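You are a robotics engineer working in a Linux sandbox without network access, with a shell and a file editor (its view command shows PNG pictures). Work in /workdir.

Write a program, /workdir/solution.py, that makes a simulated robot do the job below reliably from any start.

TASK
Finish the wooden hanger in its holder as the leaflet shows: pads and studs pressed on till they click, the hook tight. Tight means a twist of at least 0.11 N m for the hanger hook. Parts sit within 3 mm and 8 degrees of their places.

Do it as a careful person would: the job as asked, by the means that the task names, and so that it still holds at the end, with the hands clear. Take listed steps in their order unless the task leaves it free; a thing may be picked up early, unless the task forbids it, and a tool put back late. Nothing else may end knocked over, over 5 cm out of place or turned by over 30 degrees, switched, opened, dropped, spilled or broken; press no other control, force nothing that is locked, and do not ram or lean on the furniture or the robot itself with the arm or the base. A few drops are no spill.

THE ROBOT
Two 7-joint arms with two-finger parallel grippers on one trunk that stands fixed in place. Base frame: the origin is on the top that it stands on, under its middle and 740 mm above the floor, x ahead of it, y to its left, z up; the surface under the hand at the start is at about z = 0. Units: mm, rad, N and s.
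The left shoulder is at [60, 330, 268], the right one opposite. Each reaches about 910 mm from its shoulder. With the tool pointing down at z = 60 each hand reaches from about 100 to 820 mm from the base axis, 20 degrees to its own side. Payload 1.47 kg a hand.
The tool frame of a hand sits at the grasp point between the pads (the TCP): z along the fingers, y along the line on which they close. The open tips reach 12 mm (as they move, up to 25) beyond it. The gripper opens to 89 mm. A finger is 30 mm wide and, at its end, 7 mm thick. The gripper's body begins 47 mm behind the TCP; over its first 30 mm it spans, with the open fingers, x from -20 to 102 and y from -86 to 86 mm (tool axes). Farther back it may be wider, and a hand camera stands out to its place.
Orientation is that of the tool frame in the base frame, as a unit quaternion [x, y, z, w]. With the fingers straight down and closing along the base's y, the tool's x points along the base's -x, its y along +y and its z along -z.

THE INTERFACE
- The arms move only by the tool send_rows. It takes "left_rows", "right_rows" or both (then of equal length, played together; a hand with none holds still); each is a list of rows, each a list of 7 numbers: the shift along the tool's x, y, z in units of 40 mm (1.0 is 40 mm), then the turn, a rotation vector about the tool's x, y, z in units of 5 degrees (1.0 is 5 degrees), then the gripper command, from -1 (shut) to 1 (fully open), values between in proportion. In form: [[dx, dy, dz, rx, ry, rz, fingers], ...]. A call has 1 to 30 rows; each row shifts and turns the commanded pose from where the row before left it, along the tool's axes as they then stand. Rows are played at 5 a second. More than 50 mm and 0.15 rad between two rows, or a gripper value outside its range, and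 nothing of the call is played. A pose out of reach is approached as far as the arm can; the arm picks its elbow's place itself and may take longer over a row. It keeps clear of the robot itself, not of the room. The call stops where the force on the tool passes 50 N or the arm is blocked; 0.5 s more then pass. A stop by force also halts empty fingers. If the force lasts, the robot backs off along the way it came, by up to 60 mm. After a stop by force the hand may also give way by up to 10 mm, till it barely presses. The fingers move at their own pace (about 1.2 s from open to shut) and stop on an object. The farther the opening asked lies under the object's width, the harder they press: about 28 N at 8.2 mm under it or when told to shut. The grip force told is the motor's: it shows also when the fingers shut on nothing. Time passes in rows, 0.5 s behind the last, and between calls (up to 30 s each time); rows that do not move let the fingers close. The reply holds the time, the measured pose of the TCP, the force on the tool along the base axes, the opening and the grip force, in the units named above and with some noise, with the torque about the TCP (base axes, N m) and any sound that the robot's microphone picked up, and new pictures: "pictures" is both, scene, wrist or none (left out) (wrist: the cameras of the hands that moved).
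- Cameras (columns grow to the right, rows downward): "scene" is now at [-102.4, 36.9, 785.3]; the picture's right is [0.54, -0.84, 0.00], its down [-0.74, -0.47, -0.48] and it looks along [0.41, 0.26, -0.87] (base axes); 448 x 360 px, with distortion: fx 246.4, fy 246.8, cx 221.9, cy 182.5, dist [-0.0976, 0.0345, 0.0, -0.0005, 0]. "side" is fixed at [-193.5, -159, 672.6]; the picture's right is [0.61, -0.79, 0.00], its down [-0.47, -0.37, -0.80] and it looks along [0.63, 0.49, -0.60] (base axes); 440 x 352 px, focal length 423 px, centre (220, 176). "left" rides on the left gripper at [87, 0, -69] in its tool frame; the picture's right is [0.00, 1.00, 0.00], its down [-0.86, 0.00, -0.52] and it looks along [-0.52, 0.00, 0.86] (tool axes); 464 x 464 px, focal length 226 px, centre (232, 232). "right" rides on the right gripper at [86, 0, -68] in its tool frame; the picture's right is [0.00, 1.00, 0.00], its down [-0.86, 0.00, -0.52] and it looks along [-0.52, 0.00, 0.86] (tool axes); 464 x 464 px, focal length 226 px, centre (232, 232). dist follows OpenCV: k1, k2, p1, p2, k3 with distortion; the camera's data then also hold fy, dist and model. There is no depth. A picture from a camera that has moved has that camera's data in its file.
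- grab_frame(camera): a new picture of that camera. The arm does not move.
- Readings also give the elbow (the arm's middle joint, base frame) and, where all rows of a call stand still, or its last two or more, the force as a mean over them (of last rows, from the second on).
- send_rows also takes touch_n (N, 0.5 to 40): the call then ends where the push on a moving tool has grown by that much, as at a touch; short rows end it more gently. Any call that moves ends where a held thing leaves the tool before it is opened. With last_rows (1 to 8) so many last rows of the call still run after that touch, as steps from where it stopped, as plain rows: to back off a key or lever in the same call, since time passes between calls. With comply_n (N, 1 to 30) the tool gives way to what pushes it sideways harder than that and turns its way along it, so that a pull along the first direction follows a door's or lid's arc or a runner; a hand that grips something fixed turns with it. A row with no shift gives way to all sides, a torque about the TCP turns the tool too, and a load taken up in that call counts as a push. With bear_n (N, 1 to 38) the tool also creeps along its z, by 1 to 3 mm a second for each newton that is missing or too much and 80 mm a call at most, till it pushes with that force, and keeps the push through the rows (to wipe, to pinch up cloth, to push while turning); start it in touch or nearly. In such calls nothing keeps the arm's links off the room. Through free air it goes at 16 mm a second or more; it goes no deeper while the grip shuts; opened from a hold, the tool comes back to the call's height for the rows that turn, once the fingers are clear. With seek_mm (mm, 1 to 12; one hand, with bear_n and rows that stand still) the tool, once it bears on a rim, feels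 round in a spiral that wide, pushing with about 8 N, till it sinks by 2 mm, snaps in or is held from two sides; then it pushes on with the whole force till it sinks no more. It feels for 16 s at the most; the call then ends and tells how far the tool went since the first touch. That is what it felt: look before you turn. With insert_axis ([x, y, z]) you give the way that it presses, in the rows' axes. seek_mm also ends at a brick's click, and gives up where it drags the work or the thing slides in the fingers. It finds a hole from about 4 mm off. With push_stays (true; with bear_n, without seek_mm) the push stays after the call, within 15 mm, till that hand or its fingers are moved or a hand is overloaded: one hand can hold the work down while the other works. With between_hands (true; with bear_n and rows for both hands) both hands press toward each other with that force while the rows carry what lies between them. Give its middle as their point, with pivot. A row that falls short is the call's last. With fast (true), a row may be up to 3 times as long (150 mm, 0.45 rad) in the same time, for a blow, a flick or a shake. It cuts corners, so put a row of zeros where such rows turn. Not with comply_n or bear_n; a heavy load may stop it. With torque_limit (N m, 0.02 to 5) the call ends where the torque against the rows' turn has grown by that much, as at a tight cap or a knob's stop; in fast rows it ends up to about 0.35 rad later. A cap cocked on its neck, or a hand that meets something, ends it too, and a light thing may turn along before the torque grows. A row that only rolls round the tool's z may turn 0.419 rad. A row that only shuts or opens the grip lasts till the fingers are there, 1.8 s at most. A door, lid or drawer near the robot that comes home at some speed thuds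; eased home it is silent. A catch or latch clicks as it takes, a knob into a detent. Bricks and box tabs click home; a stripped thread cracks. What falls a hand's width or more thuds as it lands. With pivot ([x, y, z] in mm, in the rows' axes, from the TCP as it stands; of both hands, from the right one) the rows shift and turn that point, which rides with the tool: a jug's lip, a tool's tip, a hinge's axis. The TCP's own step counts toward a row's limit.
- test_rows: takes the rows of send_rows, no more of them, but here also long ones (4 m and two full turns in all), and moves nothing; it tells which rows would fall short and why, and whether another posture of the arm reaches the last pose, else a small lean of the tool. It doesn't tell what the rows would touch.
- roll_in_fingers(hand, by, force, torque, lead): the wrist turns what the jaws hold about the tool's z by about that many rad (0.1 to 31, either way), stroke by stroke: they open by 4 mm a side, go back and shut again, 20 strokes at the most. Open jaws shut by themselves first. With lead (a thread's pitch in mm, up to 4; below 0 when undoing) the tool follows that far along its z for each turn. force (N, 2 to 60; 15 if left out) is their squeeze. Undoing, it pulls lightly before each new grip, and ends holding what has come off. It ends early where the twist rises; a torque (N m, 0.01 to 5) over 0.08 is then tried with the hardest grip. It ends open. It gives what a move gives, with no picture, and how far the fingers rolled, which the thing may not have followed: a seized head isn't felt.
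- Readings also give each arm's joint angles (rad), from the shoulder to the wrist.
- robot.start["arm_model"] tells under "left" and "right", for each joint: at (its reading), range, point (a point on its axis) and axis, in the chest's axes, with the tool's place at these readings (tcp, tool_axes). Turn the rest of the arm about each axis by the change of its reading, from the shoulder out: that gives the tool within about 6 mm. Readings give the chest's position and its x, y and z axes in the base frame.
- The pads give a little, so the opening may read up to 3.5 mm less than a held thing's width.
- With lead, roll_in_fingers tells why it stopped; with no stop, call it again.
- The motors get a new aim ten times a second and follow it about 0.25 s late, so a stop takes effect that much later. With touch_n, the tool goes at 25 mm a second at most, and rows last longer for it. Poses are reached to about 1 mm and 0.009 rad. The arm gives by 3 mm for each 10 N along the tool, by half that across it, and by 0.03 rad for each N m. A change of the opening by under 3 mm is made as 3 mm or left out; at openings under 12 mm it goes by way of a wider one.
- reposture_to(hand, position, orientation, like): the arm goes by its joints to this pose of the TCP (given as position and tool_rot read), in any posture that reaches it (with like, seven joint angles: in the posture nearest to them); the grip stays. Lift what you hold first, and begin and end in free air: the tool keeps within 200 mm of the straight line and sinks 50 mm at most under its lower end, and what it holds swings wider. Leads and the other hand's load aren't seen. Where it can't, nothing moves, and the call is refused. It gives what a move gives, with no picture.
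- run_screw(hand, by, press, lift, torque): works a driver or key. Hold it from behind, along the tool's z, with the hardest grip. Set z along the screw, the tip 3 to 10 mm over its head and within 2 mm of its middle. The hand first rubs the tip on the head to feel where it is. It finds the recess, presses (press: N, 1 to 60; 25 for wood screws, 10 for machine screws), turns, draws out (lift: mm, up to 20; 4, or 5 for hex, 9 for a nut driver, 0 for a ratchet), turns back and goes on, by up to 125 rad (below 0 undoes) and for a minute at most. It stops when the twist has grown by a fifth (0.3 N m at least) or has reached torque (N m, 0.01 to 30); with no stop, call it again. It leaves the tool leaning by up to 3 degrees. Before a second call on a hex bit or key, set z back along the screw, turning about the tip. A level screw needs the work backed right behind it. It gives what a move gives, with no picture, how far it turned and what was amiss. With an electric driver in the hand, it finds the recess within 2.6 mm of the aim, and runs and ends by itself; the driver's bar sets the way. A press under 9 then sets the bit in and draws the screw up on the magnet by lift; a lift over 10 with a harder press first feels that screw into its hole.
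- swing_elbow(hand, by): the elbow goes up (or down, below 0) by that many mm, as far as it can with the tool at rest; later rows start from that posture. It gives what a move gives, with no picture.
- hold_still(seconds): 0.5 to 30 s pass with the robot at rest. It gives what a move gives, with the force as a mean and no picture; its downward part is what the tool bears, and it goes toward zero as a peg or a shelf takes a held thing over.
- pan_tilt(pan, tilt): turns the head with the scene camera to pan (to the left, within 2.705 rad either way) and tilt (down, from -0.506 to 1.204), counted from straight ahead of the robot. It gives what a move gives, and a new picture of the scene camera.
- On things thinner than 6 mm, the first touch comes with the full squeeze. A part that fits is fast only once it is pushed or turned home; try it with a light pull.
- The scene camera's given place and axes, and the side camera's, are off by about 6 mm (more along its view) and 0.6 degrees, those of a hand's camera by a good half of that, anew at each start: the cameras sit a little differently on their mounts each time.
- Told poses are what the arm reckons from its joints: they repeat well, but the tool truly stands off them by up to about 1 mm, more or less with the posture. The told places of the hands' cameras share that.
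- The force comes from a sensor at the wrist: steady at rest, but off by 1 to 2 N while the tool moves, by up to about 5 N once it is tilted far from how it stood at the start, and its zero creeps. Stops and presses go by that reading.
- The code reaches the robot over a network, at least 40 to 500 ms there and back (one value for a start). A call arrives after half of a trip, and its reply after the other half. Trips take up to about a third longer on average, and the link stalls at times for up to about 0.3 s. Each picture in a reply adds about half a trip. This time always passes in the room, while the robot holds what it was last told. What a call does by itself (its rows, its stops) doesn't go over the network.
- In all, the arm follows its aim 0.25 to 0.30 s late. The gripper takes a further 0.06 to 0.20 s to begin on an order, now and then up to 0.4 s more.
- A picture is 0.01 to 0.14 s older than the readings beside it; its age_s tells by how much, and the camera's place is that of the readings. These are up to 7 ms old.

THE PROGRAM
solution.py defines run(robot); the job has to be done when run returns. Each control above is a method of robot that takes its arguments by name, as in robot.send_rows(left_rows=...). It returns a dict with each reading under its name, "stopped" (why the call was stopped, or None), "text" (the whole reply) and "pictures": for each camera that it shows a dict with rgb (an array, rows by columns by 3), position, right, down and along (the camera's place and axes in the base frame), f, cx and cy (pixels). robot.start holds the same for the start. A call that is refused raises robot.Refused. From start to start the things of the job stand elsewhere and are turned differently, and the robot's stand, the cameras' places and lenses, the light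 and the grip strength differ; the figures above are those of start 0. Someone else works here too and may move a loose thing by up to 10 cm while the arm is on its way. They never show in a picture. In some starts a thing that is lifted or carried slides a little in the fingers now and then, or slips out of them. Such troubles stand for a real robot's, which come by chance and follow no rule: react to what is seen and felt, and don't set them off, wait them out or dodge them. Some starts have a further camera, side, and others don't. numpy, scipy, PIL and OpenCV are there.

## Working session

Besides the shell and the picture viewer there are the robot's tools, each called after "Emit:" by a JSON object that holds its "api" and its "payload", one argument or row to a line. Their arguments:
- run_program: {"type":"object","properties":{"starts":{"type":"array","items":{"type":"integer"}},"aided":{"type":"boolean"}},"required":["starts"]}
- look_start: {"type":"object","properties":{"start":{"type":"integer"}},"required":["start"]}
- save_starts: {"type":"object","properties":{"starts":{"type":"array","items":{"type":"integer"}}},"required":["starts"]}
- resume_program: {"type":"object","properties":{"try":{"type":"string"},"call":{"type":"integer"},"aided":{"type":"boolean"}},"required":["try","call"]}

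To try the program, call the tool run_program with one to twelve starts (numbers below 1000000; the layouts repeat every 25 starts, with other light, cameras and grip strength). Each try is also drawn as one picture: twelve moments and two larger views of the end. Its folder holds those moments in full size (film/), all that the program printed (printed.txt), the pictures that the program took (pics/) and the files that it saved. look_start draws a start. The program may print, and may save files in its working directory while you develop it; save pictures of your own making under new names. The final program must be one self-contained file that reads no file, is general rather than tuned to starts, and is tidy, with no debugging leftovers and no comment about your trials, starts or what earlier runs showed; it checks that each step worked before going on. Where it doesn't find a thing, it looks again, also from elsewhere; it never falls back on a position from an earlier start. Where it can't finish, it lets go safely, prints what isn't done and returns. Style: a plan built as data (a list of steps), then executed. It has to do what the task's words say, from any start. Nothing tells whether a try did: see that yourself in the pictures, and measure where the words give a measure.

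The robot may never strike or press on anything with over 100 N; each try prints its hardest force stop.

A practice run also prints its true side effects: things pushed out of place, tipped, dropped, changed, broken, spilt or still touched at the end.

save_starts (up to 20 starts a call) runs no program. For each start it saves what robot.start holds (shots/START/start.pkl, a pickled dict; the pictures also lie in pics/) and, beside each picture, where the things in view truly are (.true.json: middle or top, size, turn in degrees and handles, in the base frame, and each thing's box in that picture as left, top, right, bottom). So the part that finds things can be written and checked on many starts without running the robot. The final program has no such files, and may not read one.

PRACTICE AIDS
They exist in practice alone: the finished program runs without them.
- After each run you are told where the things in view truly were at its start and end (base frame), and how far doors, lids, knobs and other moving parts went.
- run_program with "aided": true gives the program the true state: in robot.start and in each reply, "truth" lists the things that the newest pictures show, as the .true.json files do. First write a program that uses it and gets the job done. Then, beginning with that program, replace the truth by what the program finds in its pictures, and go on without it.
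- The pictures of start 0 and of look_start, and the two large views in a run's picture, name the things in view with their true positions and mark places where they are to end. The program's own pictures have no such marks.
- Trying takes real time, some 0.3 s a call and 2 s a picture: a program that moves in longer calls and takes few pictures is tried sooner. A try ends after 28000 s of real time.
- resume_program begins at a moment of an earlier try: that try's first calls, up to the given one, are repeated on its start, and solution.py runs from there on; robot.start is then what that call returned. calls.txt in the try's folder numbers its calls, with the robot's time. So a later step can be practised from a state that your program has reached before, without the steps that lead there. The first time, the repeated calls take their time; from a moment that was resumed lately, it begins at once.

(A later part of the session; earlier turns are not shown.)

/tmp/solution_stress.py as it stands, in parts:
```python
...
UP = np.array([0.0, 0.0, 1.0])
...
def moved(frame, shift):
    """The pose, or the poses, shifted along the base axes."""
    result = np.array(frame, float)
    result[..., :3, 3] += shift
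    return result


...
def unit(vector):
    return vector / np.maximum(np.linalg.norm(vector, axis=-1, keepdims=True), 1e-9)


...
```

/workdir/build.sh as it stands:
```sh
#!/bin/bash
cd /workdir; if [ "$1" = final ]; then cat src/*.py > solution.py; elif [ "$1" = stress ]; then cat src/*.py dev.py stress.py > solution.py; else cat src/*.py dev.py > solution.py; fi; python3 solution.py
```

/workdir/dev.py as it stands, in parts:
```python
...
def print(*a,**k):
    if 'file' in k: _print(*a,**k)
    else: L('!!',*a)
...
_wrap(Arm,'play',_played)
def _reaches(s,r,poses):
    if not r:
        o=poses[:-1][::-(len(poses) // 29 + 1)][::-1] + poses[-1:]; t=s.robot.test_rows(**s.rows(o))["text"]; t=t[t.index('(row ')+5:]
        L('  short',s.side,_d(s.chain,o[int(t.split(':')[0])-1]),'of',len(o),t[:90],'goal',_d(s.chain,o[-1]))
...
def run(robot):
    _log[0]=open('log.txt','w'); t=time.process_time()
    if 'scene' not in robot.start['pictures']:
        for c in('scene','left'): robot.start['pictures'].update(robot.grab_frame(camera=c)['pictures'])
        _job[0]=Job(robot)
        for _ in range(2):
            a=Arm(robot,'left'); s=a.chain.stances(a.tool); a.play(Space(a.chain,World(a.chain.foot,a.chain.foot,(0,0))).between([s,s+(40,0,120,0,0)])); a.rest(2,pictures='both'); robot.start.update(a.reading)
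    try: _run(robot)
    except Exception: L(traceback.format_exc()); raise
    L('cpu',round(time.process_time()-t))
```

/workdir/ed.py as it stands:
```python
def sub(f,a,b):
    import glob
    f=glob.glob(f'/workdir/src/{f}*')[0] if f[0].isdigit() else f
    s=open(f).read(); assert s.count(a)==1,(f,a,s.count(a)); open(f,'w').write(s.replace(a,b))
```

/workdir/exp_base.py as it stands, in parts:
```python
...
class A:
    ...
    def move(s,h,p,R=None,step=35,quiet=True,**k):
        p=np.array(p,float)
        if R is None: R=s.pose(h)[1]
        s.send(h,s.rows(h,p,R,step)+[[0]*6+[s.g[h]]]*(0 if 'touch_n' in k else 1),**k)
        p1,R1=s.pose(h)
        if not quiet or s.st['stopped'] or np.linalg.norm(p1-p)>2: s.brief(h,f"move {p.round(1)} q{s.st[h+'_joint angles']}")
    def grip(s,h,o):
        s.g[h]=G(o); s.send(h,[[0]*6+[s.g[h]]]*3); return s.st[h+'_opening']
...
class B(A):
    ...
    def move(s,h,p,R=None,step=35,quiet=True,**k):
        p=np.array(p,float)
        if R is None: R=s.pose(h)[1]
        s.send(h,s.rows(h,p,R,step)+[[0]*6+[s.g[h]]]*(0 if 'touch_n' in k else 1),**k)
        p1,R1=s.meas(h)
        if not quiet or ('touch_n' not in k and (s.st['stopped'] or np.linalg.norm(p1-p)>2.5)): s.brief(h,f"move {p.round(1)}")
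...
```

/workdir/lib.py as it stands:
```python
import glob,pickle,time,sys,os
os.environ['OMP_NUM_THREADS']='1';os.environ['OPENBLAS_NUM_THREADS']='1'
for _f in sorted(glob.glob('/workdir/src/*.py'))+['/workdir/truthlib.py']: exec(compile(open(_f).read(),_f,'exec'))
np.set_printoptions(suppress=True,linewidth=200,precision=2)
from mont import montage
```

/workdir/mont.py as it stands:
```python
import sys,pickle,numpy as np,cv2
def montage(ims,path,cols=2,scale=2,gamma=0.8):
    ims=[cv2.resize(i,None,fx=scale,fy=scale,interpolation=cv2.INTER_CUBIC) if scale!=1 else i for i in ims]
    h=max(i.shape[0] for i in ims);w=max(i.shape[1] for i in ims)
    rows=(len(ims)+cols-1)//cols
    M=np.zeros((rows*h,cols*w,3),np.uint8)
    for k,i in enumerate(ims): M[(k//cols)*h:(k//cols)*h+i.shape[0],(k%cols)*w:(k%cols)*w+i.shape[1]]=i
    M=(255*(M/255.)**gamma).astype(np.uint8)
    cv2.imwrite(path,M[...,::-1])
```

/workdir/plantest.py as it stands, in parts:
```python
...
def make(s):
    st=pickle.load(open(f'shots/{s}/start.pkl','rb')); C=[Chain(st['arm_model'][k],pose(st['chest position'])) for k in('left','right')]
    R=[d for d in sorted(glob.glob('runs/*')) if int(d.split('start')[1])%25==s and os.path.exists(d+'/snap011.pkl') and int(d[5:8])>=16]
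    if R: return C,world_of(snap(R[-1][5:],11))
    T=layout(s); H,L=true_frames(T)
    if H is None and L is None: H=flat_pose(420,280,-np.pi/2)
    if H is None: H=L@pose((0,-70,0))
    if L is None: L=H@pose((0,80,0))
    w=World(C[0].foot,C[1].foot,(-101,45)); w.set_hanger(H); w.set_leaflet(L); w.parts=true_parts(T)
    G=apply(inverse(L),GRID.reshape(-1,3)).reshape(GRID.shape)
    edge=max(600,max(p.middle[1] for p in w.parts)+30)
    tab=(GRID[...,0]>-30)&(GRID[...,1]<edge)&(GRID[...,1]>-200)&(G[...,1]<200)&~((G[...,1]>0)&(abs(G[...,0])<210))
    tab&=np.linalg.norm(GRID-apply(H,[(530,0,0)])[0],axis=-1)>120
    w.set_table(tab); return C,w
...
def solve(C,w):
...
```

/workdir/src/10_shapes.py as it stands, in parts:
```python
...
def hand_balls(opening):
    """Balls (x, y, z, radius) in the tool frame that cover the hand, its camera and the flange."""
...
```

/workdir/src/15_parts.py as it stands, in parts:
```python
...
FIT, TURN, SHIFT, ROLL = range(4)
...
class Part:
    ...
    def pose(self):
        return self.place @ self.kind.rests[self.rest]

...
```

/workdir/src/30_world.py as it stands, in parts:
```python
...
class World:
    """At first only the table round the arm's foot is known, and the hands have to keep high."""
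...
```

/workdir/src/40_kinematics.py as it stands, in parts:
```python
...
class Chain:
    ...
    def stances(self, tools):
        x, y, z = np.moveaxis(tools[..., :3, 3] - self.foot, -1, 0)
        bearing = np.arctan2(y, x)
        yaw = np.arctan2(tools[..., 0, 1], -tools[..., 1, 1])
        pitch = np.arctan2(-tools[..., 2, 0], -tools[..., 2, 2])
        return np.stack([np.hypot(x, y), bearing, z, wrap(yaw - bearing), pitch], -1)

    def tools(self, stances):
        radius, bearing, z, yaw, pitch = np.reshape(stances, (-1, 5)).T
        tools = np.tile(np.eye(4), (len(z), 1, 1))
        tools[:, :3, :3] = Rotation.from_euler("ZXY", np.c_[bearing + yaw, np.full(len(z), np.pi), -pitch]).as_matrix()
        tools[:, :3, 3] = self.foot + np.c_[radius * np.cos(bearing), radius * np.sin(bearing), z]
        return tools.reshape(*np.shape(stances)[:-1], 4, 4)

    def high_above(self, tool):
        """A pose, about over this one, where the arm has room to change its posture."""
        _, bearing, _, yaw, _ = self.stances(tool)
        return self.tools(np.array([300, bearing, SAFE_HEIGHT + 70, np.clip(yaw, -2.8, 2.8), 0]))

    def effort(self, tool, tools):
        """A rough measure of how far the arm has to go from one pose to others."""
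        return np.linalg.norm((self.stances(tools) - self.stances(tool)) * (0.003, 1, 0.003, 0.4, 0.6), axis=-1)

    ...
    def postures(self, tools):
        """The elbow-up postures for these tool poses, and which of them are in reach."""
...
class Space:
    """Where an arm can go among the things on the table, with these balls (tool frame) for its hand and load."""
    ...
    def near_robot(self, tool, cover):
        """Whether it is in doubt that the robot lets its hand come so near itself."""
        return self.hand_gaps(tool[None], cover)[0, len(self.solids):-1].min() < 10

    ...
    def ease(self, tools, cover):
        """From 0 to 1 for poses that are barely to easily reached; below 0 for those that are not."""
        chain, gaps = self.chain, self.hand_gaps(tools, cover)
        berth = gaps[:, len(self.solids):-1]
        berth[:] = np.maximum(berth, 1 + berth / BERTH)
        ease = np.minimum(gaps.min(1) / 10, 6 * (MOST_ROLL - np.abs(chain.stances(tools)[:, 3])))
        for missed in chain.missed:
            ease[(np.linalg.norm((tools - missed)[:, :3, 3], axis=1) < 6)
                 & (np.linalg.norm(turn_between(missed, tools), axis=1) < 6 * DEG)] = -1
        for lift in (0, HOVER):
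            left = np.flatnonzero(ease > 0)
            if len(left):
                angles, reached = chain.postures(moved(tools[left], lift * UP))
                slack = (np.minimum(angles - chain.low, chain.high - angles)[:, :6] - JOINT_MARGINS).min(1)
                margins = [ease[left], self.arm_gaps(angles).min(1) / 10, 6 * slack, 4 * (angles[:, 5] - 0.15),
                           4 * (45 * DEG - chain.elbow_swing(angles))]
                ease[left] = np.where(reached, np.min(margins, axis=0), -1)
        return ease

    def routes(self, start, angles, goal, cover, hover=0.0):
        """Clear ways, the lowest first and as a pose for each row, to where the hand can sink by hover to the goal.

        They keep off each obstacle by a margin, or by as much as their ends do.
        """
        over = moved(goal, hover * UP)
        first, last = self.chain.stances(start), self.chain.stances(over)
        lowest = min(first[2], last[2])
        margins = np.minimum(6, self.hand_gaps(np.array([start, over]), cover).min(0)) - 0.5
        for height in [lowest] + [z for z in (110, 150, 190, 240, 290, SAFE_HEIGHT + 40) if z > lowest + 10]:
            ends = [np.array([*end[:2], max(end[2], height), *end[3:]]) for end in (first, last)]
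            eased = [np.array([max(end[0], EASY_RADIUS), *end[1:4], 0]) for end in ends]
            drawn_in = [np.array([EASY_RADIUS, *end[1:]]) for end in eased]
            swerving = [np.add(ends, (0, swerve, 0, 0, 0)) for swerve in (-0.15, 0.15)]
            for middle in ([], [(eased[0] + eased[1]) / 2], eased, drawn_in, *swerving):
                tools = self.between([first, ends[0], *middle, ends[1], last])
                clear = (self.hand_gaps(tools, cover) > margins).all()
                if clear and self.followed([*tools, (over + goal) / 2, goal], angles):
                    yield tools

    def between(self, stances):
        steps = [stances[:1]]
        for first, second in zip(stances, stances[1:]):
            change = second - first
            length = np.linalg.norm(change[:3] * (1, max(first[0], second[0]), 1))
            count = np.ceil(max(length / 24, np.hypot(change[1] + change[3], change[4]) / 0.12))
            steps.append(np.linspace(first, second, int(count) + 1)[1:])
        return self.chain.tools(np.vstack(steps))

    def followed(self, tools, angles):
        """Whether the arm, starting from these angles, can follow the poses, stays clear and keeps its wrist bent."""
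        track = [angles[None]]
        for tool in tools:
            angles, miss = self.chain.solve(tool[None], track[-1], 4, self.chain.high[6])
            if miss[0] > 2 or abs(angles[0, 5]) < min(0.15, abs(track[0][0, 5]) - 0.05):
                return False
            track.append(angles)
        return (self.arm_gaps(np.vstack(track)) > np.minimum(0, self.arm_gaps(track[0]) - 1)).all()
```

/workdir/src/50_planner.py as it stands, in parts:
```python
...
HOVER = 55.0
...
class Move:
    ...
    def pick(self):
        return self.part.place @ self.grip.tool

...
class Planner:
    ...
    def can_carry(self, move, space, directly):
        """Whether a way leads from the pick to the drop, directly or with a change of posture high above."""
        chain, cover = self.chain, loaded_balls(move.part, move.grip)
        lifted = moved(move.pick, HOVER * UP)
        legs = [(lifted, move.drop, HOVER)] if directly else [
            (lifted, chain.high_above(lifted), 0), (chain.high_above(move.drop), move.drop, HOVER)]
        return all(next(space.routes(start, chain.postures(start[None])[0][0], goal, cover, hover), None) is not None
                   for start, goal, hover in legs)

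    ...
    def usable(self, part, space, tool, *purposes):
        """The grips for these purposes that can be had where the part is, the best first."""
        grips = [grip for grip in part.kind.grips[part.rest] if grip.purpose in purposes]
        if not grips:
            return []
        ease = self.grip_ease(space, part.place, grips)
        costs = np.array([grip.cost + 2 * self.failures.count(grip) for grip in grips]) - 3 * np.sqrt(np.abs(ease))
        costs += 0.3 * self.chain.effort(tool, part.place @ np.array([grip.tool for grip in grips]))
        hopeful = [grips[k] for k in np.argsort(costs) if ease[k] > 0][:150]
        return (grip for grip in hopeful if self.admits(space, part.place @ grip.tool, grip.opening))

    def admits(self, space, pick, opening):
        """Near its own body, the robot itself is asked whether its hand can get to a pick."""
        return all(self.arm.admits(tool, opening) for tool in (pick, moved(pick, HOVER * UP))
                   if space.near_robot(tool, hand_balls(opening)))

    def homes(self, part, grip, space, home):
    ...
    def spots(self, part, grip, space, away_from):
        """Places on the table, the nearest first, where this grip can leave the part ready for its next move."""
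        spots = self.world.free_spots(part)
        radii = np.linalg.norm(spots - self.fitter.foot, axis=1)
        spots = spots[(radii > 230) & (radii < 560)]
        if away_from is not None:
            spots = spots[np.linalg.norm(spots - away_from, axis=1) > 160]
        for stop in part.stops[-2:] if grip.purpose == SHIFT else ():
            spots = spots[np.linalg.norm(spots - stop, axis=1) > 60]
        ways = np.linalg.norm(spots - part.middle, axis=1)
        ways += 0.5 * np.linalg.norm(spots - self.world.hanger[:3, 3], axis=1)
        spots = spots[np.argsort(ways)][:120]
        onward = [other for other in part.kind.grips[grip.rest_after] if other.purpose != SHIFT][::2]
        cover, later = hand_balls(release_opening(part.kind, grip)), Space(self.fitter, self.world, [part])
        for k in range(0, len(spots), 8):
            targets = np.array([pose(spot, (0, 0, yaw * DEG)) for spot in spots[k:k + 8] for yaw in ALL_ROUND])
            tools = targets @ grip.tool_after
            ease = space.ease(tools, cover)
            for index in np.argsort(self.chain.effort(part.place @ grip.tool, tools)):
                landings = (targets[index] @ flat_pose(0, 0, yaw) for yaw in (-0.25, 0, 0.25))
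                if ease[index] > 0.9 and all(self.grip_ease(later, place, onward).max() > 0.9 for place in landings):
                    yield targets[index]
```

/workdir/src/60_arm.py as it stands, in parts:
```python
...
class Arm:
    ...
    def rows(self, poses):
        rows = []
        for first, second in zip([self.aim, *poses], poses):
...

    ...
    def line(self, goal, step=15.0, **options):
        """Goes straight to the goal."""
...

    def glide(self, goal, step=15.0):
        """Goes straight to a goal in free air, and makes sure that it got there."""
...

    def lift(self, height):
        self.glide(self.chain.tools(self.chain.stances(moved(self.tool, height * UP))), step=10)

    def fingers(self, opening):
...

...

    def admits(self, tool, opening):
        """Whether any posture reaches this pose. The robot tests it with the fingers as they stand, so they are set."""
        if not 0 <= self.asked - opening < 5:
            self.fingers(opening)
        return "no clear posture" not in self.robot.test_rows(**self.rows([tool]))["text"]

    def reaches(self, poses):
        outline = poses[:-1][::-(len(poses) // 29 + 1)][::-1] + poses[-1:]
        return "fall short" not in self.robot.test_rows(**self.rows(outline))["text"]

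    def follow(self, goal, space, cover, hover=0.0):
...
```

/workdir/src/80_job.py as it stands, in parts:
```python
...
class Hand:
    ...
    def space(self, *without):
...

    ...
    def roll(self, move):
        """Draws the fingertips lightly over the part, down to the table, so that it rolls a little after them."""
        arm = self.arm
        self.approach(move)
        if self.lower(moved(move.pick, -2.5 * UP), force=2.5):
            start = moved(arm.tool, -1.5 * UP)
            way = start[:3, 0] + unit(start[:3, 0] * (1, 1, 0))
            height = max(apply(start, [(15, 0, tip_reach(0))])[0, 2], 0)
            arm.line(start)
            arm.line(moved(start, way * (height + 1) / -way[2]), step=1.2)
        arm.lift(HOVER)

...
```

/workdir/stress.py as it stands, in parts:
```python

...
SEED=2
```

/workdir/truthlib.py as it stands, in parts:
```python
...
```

```bash
cd /workdir && cat > tidy5.py <<'EOF'
from ed import sub
sub('50',"if other.purpose != SHIFT][::2]","if other.purpose in (FIT, TURN)][::2]")
sub('40','''    def between(self, stances):
        steps = [stances[:1]]
        for first, second in zip(stances, stances[1:]):
            change = second - first
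            length = np.linalg.norm(change[:3] * (1, max(first[0], second[0]), 1))
            count = np.ceil(max(length / 24, np.hypot(change[1] + change[3], change[4]) / 0.12))
            steps.append(np.linspace(first, second, int(count) + 1)[1:])
        return self.chain.tools(np.vstack(steps))

''','')
sub('40','''    def high_above(self, tool):''','''    def between(self, stances):
        """A pose for each row of the way through these stances."""
        steps = [stances[:1]]
        for first, second in zip(stances, stances[1:]):
            change = second - first
            length = np.linalg.norm(change[:3] * (1, max(first[0], second[0]), 1))
            count = np.ceil(max(length / 24, np.hypot(change[1] + change[3], change[4]) / 0.12))
            steps.append(np.linspace(first, second, int(count) + 1)[1:])
        return self.tools(np.vstack(steps))

    def above(self, tools, height):
        """The poses that much higher; near the arm's foot also farther out, to keep the wrist off the shoulder."""
        outward = (tools[..., :3, 3] - self.foot) * (1, 1, 0)
        slant = np.clip((145 - np.linalg.norm(outward, axis=-1, keepdims=True)) / 60, 0, 0.5)
        return moved(tools, height * (UP + slant * unit(outward)))

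    def high_above(self, tool):''')
sub('40',"tools = self.between([","tools = self.chain.between([")
sub('40',"chain.postures(moved(tools[left], lift * UP))","chain.postures(chain.above(tools[left], lift))")
sub('40',"        over = moved(goal, hover * UP)\n","        over = self.chain.above(goal, hover)\n")
sub('50',"lifted = moved(move.pick, HOVER * UP)","lifted = chain.above(move.pick, HOVER)")
sub('50','''        hopeful = [grips[k] for k in np.argsort(costs) if ease[k] > 0][:150]
        return (grip for grip in hopeful if self.admits(space, part.place @ grip.tool, grip.opening))

    def admits(self, space, pick, opening):
        """Near its own body, the robot itself is asked whether its hand can get to a pick."""
        return all(self.arm.admits(tool, opening) for tool in (pick, moved(pick, HOVER * UP))
                   if space.near_robot(tool, hand_balls(opening)))
''','''        hopeful = [(grips[k], picks[k]) for k in np.argsort(costs) if ease[k] > 0][:150]
        return (grip for grip, pick in hopeful
                if not space.near_robot(pick, hand_balls(grip.opening)) or self.arm.admits(pick, grip.opening))
''')
sub('50','''        costs += 0.3 * self.chain.effort(tool, part.place @ np.array([grip.tool for grip in grips]))
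''','''        picks = part.place @ np.array([grip.tool for grip in grips])
        costs += 0.3 * self.chain.effort(tool, picks)
''')
sub('60','''    def admits(self, tool, opening):
        """Whether any posture reaches this pose. The robot tests it with the fingers as they stand, so they are set."""
        if not 0 <= self.asked - opening < 5:
            self.fingers(opening)
        return "no clear posture" not in self.robot.test_rows(**self.rows([tool]))["text"]

    def reaches(self, poses):
        outline = poses[:-1][::-(len(poses) // 29 + 1)][::-1] + poses[-1:]
        return "fall short" not in self.robot.test_rows(**self.rows(outline))["text"]
''','''    def reaches(self, poses, objection="fall short"):
        """Whether the robot's own test of these poses passes without that objection."""
        outline = poses[:-1][::-(len(poses) // 29 + 1)][::-1] + poses[-1:]
        return objection not in self.robot.test_rows(**self.rows(outline))["text"]

    def admits(self, pick, opening):
        """Whether the robot lets its hand come so near itself. It tests with the fingers as they stand."""
        if not 0 <= self.asked - opening < 5:
            self.fingers(opening)
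        chain = self.chain
        way = np.array([self.aim, chain.high_above(self.aim), chain.high_above(pick), chain.above(pick, HOVER)])
        return self.reaches([*chain.between(chain.stances(way)), pick], objection="the robot's body")
''')
sub('60',"        over = moved(goal, hover * UP)\n","        over = self.chain.above(goal, hover)\n")
sub('60',"self.chain.stances(moved(self.tool, height * UP))","self.chain.stances(self.chain.above(self.tool, height))")
sub('80','''        arm = self.arm
        arm.glide(moved(goal, (arm.aim[2, 3] - goal[2, 3]) * UP))
        return (arm.aim[2, 3] > goal[2, 3] + 20 and arm.line(moved(goal, 16 * UP), step=4, touch_n=force)''',
'''        arm = self.arm
        arm.glide(arm.chain.above(goal, arm.aim[2, 3] - goal[2, 3]))
        return (arm.aim[2, 3] > goal[2, 3] + 20 and arm.line(arm.chain.above(goal, 16), step=4, touch_n=force)''')
sub('dev.py',"def _reaches(s,r,poses):\n    if not r:","def _reaches(s,r,poses,objection=None):\n    if not r and not objection:")
sub('dev.py',"Space(a.chain,World(a.chain.foot,a.chain.foot,(0,0))).between","a.chain.between")
EOF
python3 tidy5.py; ./build.sh; awk 'length>120 {print FILENAME":"FNR":"$0}' src/*.py; grep -n "UP)" src/[4-8]*.py | grep -E "HOVER|hover"; grep -h "short right" runs/*/log.txt | cut -c1-140 | sed 's/.*of [0-9]* [0-9]*: //; s/;.*//' | sort | uniq -c; python3 plantest.py 9 10 20
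```

```text
     18 the arm would meet the other arm
9 stud>275,195 T **NO stud [110. 386. -19.]** pad>310,195 pad>310,195 hook>310,160 T 25
10 stud(r151y17p15w28e0.0)>310,230 T stud>240,125 T pad(r117y-104p-52w36e0.1)>345,195 pad>-145,510 T hook>345,195 T 14
20 T T pad>275,475 pad>205,545 6
```

Emit:
{"api": "resume_program", "payload": {
  "try": "036_start84",
  "call": 85,
  "aided": true
}}

```text
start 84: the program ran to its end; ended at 1301 s after 670 calls; force stops 0; side effects: none; picture: runs/043_start84/film.png
truly, at the start (base frame, mm): size ring middle [252.0, 451.0, 8.0], turned 138.0 degrees; shoulder pad middle [227.0, 328.0, 15.0], turned 7.0 degrees; strap stud middle [201.0, 398.0, 8.0], turned -20.0 degrees; shoulder pad middle [149.0, 295.0, 15.0], turned -86.0 degrees; strap stud middle [236.0, 177.0, 8.0], turned -74.0 degrees; hanger hook middle [163.0, 548.0, 7.0], turned -129.0 degrees; hanger leaflet middle [518.0, 424.0, 133.0], turned -88.0 degrees; small wooden hanger middle [350.0, 407.0, 75.0], turned -87.0 degrees; folded orange t-shirt middle [384.0, -463.0, 30.0], turned -85.0 degrees; folded white t-shirt middle [391.0, -469.0, 10.0], turned -88.0 degrees; small blue t-shirt middle [391.0, -120.0, 24.0], its own corners (two of the hem, then the upper outer ends) [[373.0, -99.0, 2.0], [328.0, -57.0, 3.0], [349.0, -47.0, 4.0], [450.0, -161.0, 1.0]], the middle of its top edge [391.0, 0.0, 2.0], 26% lying open
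truly, at the end (base frame, mm): size ring middle [350.0, 408.0, 118.0], turned -170.0 degrees; shoulder pad middle [343.0, 532.0, 53.0], turned 93.0 degrees; strap stud middle [346.0, 475.0, 91.0], turned -85.0 degrees; shoulder pad middle [356.0, 284.0, 53.0], turned -88.0 degrees; strap stud middle [353.0, 341.0, 91.0], turned -47.0 degrees; hanger hook middle [350.0, 408.0, 167.0], turned -86.0 degrees; folded orange t-shirt middle [384.0, -463.0, 30.0], turned -85.0 degrees; folded white t-shirt middle [391.0, -469.0, 10.0], turned -88.0 degrees; cedar block middle [193.0, -689.0, 9.0], turned -95.0 degrees; small blue t-shirt middle [391.0, -120.0, 24.0], its own corners (two of the hem, then the upper outer ends) [[373.0, -99.0, 2.0], [328.0, -57.0, 3.0], [349.0, -47.0, 4.0], [450.0, -161.0, 1.0]], the middle of its top edge [391.0, 0.0, 2.0], 26% lying open
```

```bash
cd /workdir && python3 sm.py 043 | sed 's/ veto left/v/g; s/ short left/s/g'; grep -v -E "veto|short" runs/043*/log.txt | head -30 | cut -c1-160
```

```text
84: <95 94 85 91 88 85> ?v|Ost ?|Ostssssssss rpssssssss !lear_way_for_the_armvv|Ost|Sst|Tst|Fst s(1.,-0.5,0.3) c23|Sst|Tst|Fst s(-1.7,-1.,0.9) c24|Spa|Fpa s(1.2,-0.2,1.) c16|Spa|Fpa s(-1.1,0.3,1.5) c23|Fsi s(0.8,1.5,0.4)|Sho|Tho|Fho F(-0.9,-2.1,0.7) TIGHT True 0.24 -0.4 !he_hanger_is_finished. cpu 199
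parts [0, 1, 2, 3, 4, 5, 6, 7, 8, 9, 10] pad upright [228. 329.   7.] 0.95; pad upright [149. 296.  94.] 0.94; size ring upright [252. 452.  -1.] 0.85; stud lyi
hanger [350.2 407.6 -86.8] [([350.0, 407.0, 75.0], -87.0)] mount [-0.4  0.5 -5.3] [-0.32, 0.05, 0.18]
 see [11, 12] True stud lying [110.6 385.7 161.7] 0.86 ? ([111.0, 385.0, 8.0], -116.0, 87)
 see [11, 12, 13] True stud lying [110.4 386.1 -18.2] 0.88  ([111.0, 385.0, 8.0], -116.0, 87)
t=318.9 left OLL stud r97b54z31y18p30 w 0 0 -> r97b54z31y18p30 [110.4 386.1 -18.2]
 see [11, 12, 13, 14] True stud lying [110.7 385.8 -17.4] 0.89  ([111.0, 385.0, 8.0], -116.0, 87)
    touc2.5 [117.6 408.4  30.6] F [-0.4  0.7 -0.4] o 0.0   
 see [15, 16] True stud lying [108.6 389.1 -17.8] 0.85 ? ([110.0, 388.0, 8.0], -110.0, 89)
 see [15, 16, 17] True stud lying [109.3 388.8 -19.1] 0.87  ([110.0, 388.0, 8.0], -110.0, 89)
t=352.6 left OLL stud r94b54z34y17p30 w 0 0 -> r94b54z34y17p30 [109.3 388.8 -19.1]
  reposture left None r300b54z400y17p-0
!! press on the left stud: no clear way for the arm
 see [15, 16, 17] True stud lying [109.3 388.8 -19.1] 0.87  ([110.0, 388.0, 8.0], -110.0, 89)
t=369.0 left OLL stud r97b53z32y10p30 w 0 0 -> r97b53z32y10p30 [109.3 388.8 -19.1]
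 see [15, 16, 17, 18] True stud lying [109.5 388.6 -18.9] 0.88  ([110.0, 388.0, 8.0], -110.0, 89)
    touc2.5 [120.4 408.7  31.2] F [-1.   0.6  0. ] o 0.0   
 see [19, 20] True stud lying [111.  391.2 -20.5] 0.87  ([112.0, 391.0, 8.0], -112.0, 87)
t=411.9 left SHIFT stud r94b51z30y7p30 w 28 46 -> r246b-63z30y-23p30 [ 170.  125. -165.]
 see [19, 20, 21] True stud lying [111.3 391.3 -19. ] 0.88  ([112.0, 391.0, 8.0], -112.0, 87)
 see [22, 23] True stud lying [ 168.8  128.1 -169.9] 0.88  ([170.0, 127.0, 8.0], 99.0, 87)
t=454.0 left TURN stud r236b-57z27y-113p-60 w 16 38 -> r276b-63z32y-102p29 [ 205.   90. -165.]
 see [22, 23, 24] True stud lying [ 169.1  127.6 -169.5] 0.91  ([170.0, 127.0, 8.0], 99.0, 87)
 see [25, 26] True stud upright [203.4  89.9  -0.2] 0.9  ([204.0, 90.0, 13.0], 77.0, 0)
t=500.9 left FIT stud r280b-59z30y-46p-0 w 16 36 -> r321b27z108y66p-0 [ 346.4  474.5 -161.8]
 see [25, 26, 27] True stud upright [203.4  89.8  -0.2] 0.92  ([204.0, 90.0, 13.0], 77.0, 0)
  held 28 [346.6 475.  162.9] 15.5 ([346.0, 477.0, 146.0], -85.0, 1)
    touc2.5 [-0.5  0.3  8.5] F [-0.3 -0.3 -0.3] o 15.5   
    bear8 seek4 [ 1.  -0.5  0.3] F [-0.5  0.1  0.9] o 15.5   it sank and bea 
    top 1.7
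    touc28.2 [346.7 474.4 127.4] F [ 0.3 -3.8 23.8] o 0.0 snap  
```

```bash
cd /workdir && sed -i "s/and int(d\[5:8\])>=16\]/and 16<=int(d[5:8])<=36]/" plantest.py && (python3 plantest.py 0 1 2 3 4 5 6 7 8 9 10 11 > p1.txt & python3 plantest.py 12 13 14 15 16 17 18 19 20 21 22 23 24 > p2.txt; wait); cat p1.txt p2.txt; sed 's#/workdir/src/#/workdir/src_bak_036/#' -i lib.py; python3 - <<'EOF'
import plantest
plantest.Planner=plantest._P
print(plantest.solve(*plantest.make(10)))
EOF
sed 's#/workdir/src_bak_036/#/workdir/src/#' -i lib.py
```

```text
0 stud>310,55 T T pad>345,370 hook>310,160 T 6
1 stud>310,55 T stud>310,125 T pad>345,405 hook>275,90 T 7
2 stud>310,125 T stud>310,90 T hook>310,300 T 6
3 T stud>310,160 T pad>310,230 4
4 stud>345,195 T stud>310,125 T T 4
5 T stud>205,55 T pad>240,90 hook>380,20 T 6
6 stud>205,650 T T hook>310,545 T 3
7 stud(r354y-6p-0w28e0.4)>345,125 T T pad>345,335 pad>275,160 hook>345,230 T 10
8 stud>170,125 T stud>275,55 T hook>275,230 T 4
9 stud>275,90 T stud>310,160 T pad>310,195 pad(r119y31p27w42e0.3)>310,195 hook>310,160 T 9
10 stud(r151y17p15w28e0.0)>310,230 T stud>240,125 T pad(r117y-104p-52w36e0.1)>345,195 pad>-145,510 T hook>345,195 T 12
11 T T T 1
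12 stud>310,55 T stud>275,55 T pad>240,125 T 7
13 stud>380,125 T stud>240,160 T pad>310,230 pad>275,510 T 9
14 stud(r364y-35p-8w21e0.4)>275,475 T T T 3
15 stud>415,125 T stud>275,160 T pad>275,125 ring>310,125 hook>240,90 T 10
16 stud(r326y-12p-0w16e0.2)>415,125 T stud>240,125 T pad>310,230 pad>170,90 hook>310,125 T 8
17 stud>345,125 T stud>240,90 T pad>345,160 pad>205,90 hook>345,125 T 9
18 stud>275,195 T T pad>275,160 hook>380,90 T 5
19 T stud>310,125 T pad>275,510 pad>310,230 hook>310,160 T 8
20 T T pad>275,475 pad>205,545 5
21 T stud>275,90 T pad>275,160 pad>170,90 hook>310,90 T 8
22 stud>380,160 T T pad>275,475 pad>275,160 hook>345,90 T 8
23 stud>275,195 T stud>275,195 T pad>485,475 ring>310,160 hook>345,90 T 8
24 T stud>135,580 T pad>205,545 pad>310,265 hook(r301y-141p8w22e0.2)>170,580 T 7Traceback (most recent call last):
  File "<stdin>", line 3, in <module>
  File "/workdir/plantest.py", line 6, in make
    if R: return C,world_of(snap(R[-1][5:],11))
                   ~~~~~~~~^^^^^^^^^^^^^^^^^^^^
  File "/workdir/snaps.py", line 13, in world_of
    w.set_table(w.table|(np.linalg.norm(GRID-w.foot,axis=2)<95)&(GRID[...,0]>0))
                                             ^^^^^^
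AttributeError: 'World' object has no attribute 'foot'
```

```bash
cd /workdir && sed -i '/^MOVES_PER_STEP=12$/d' dev.py && ./build.sh
```

```text
(no output)
```

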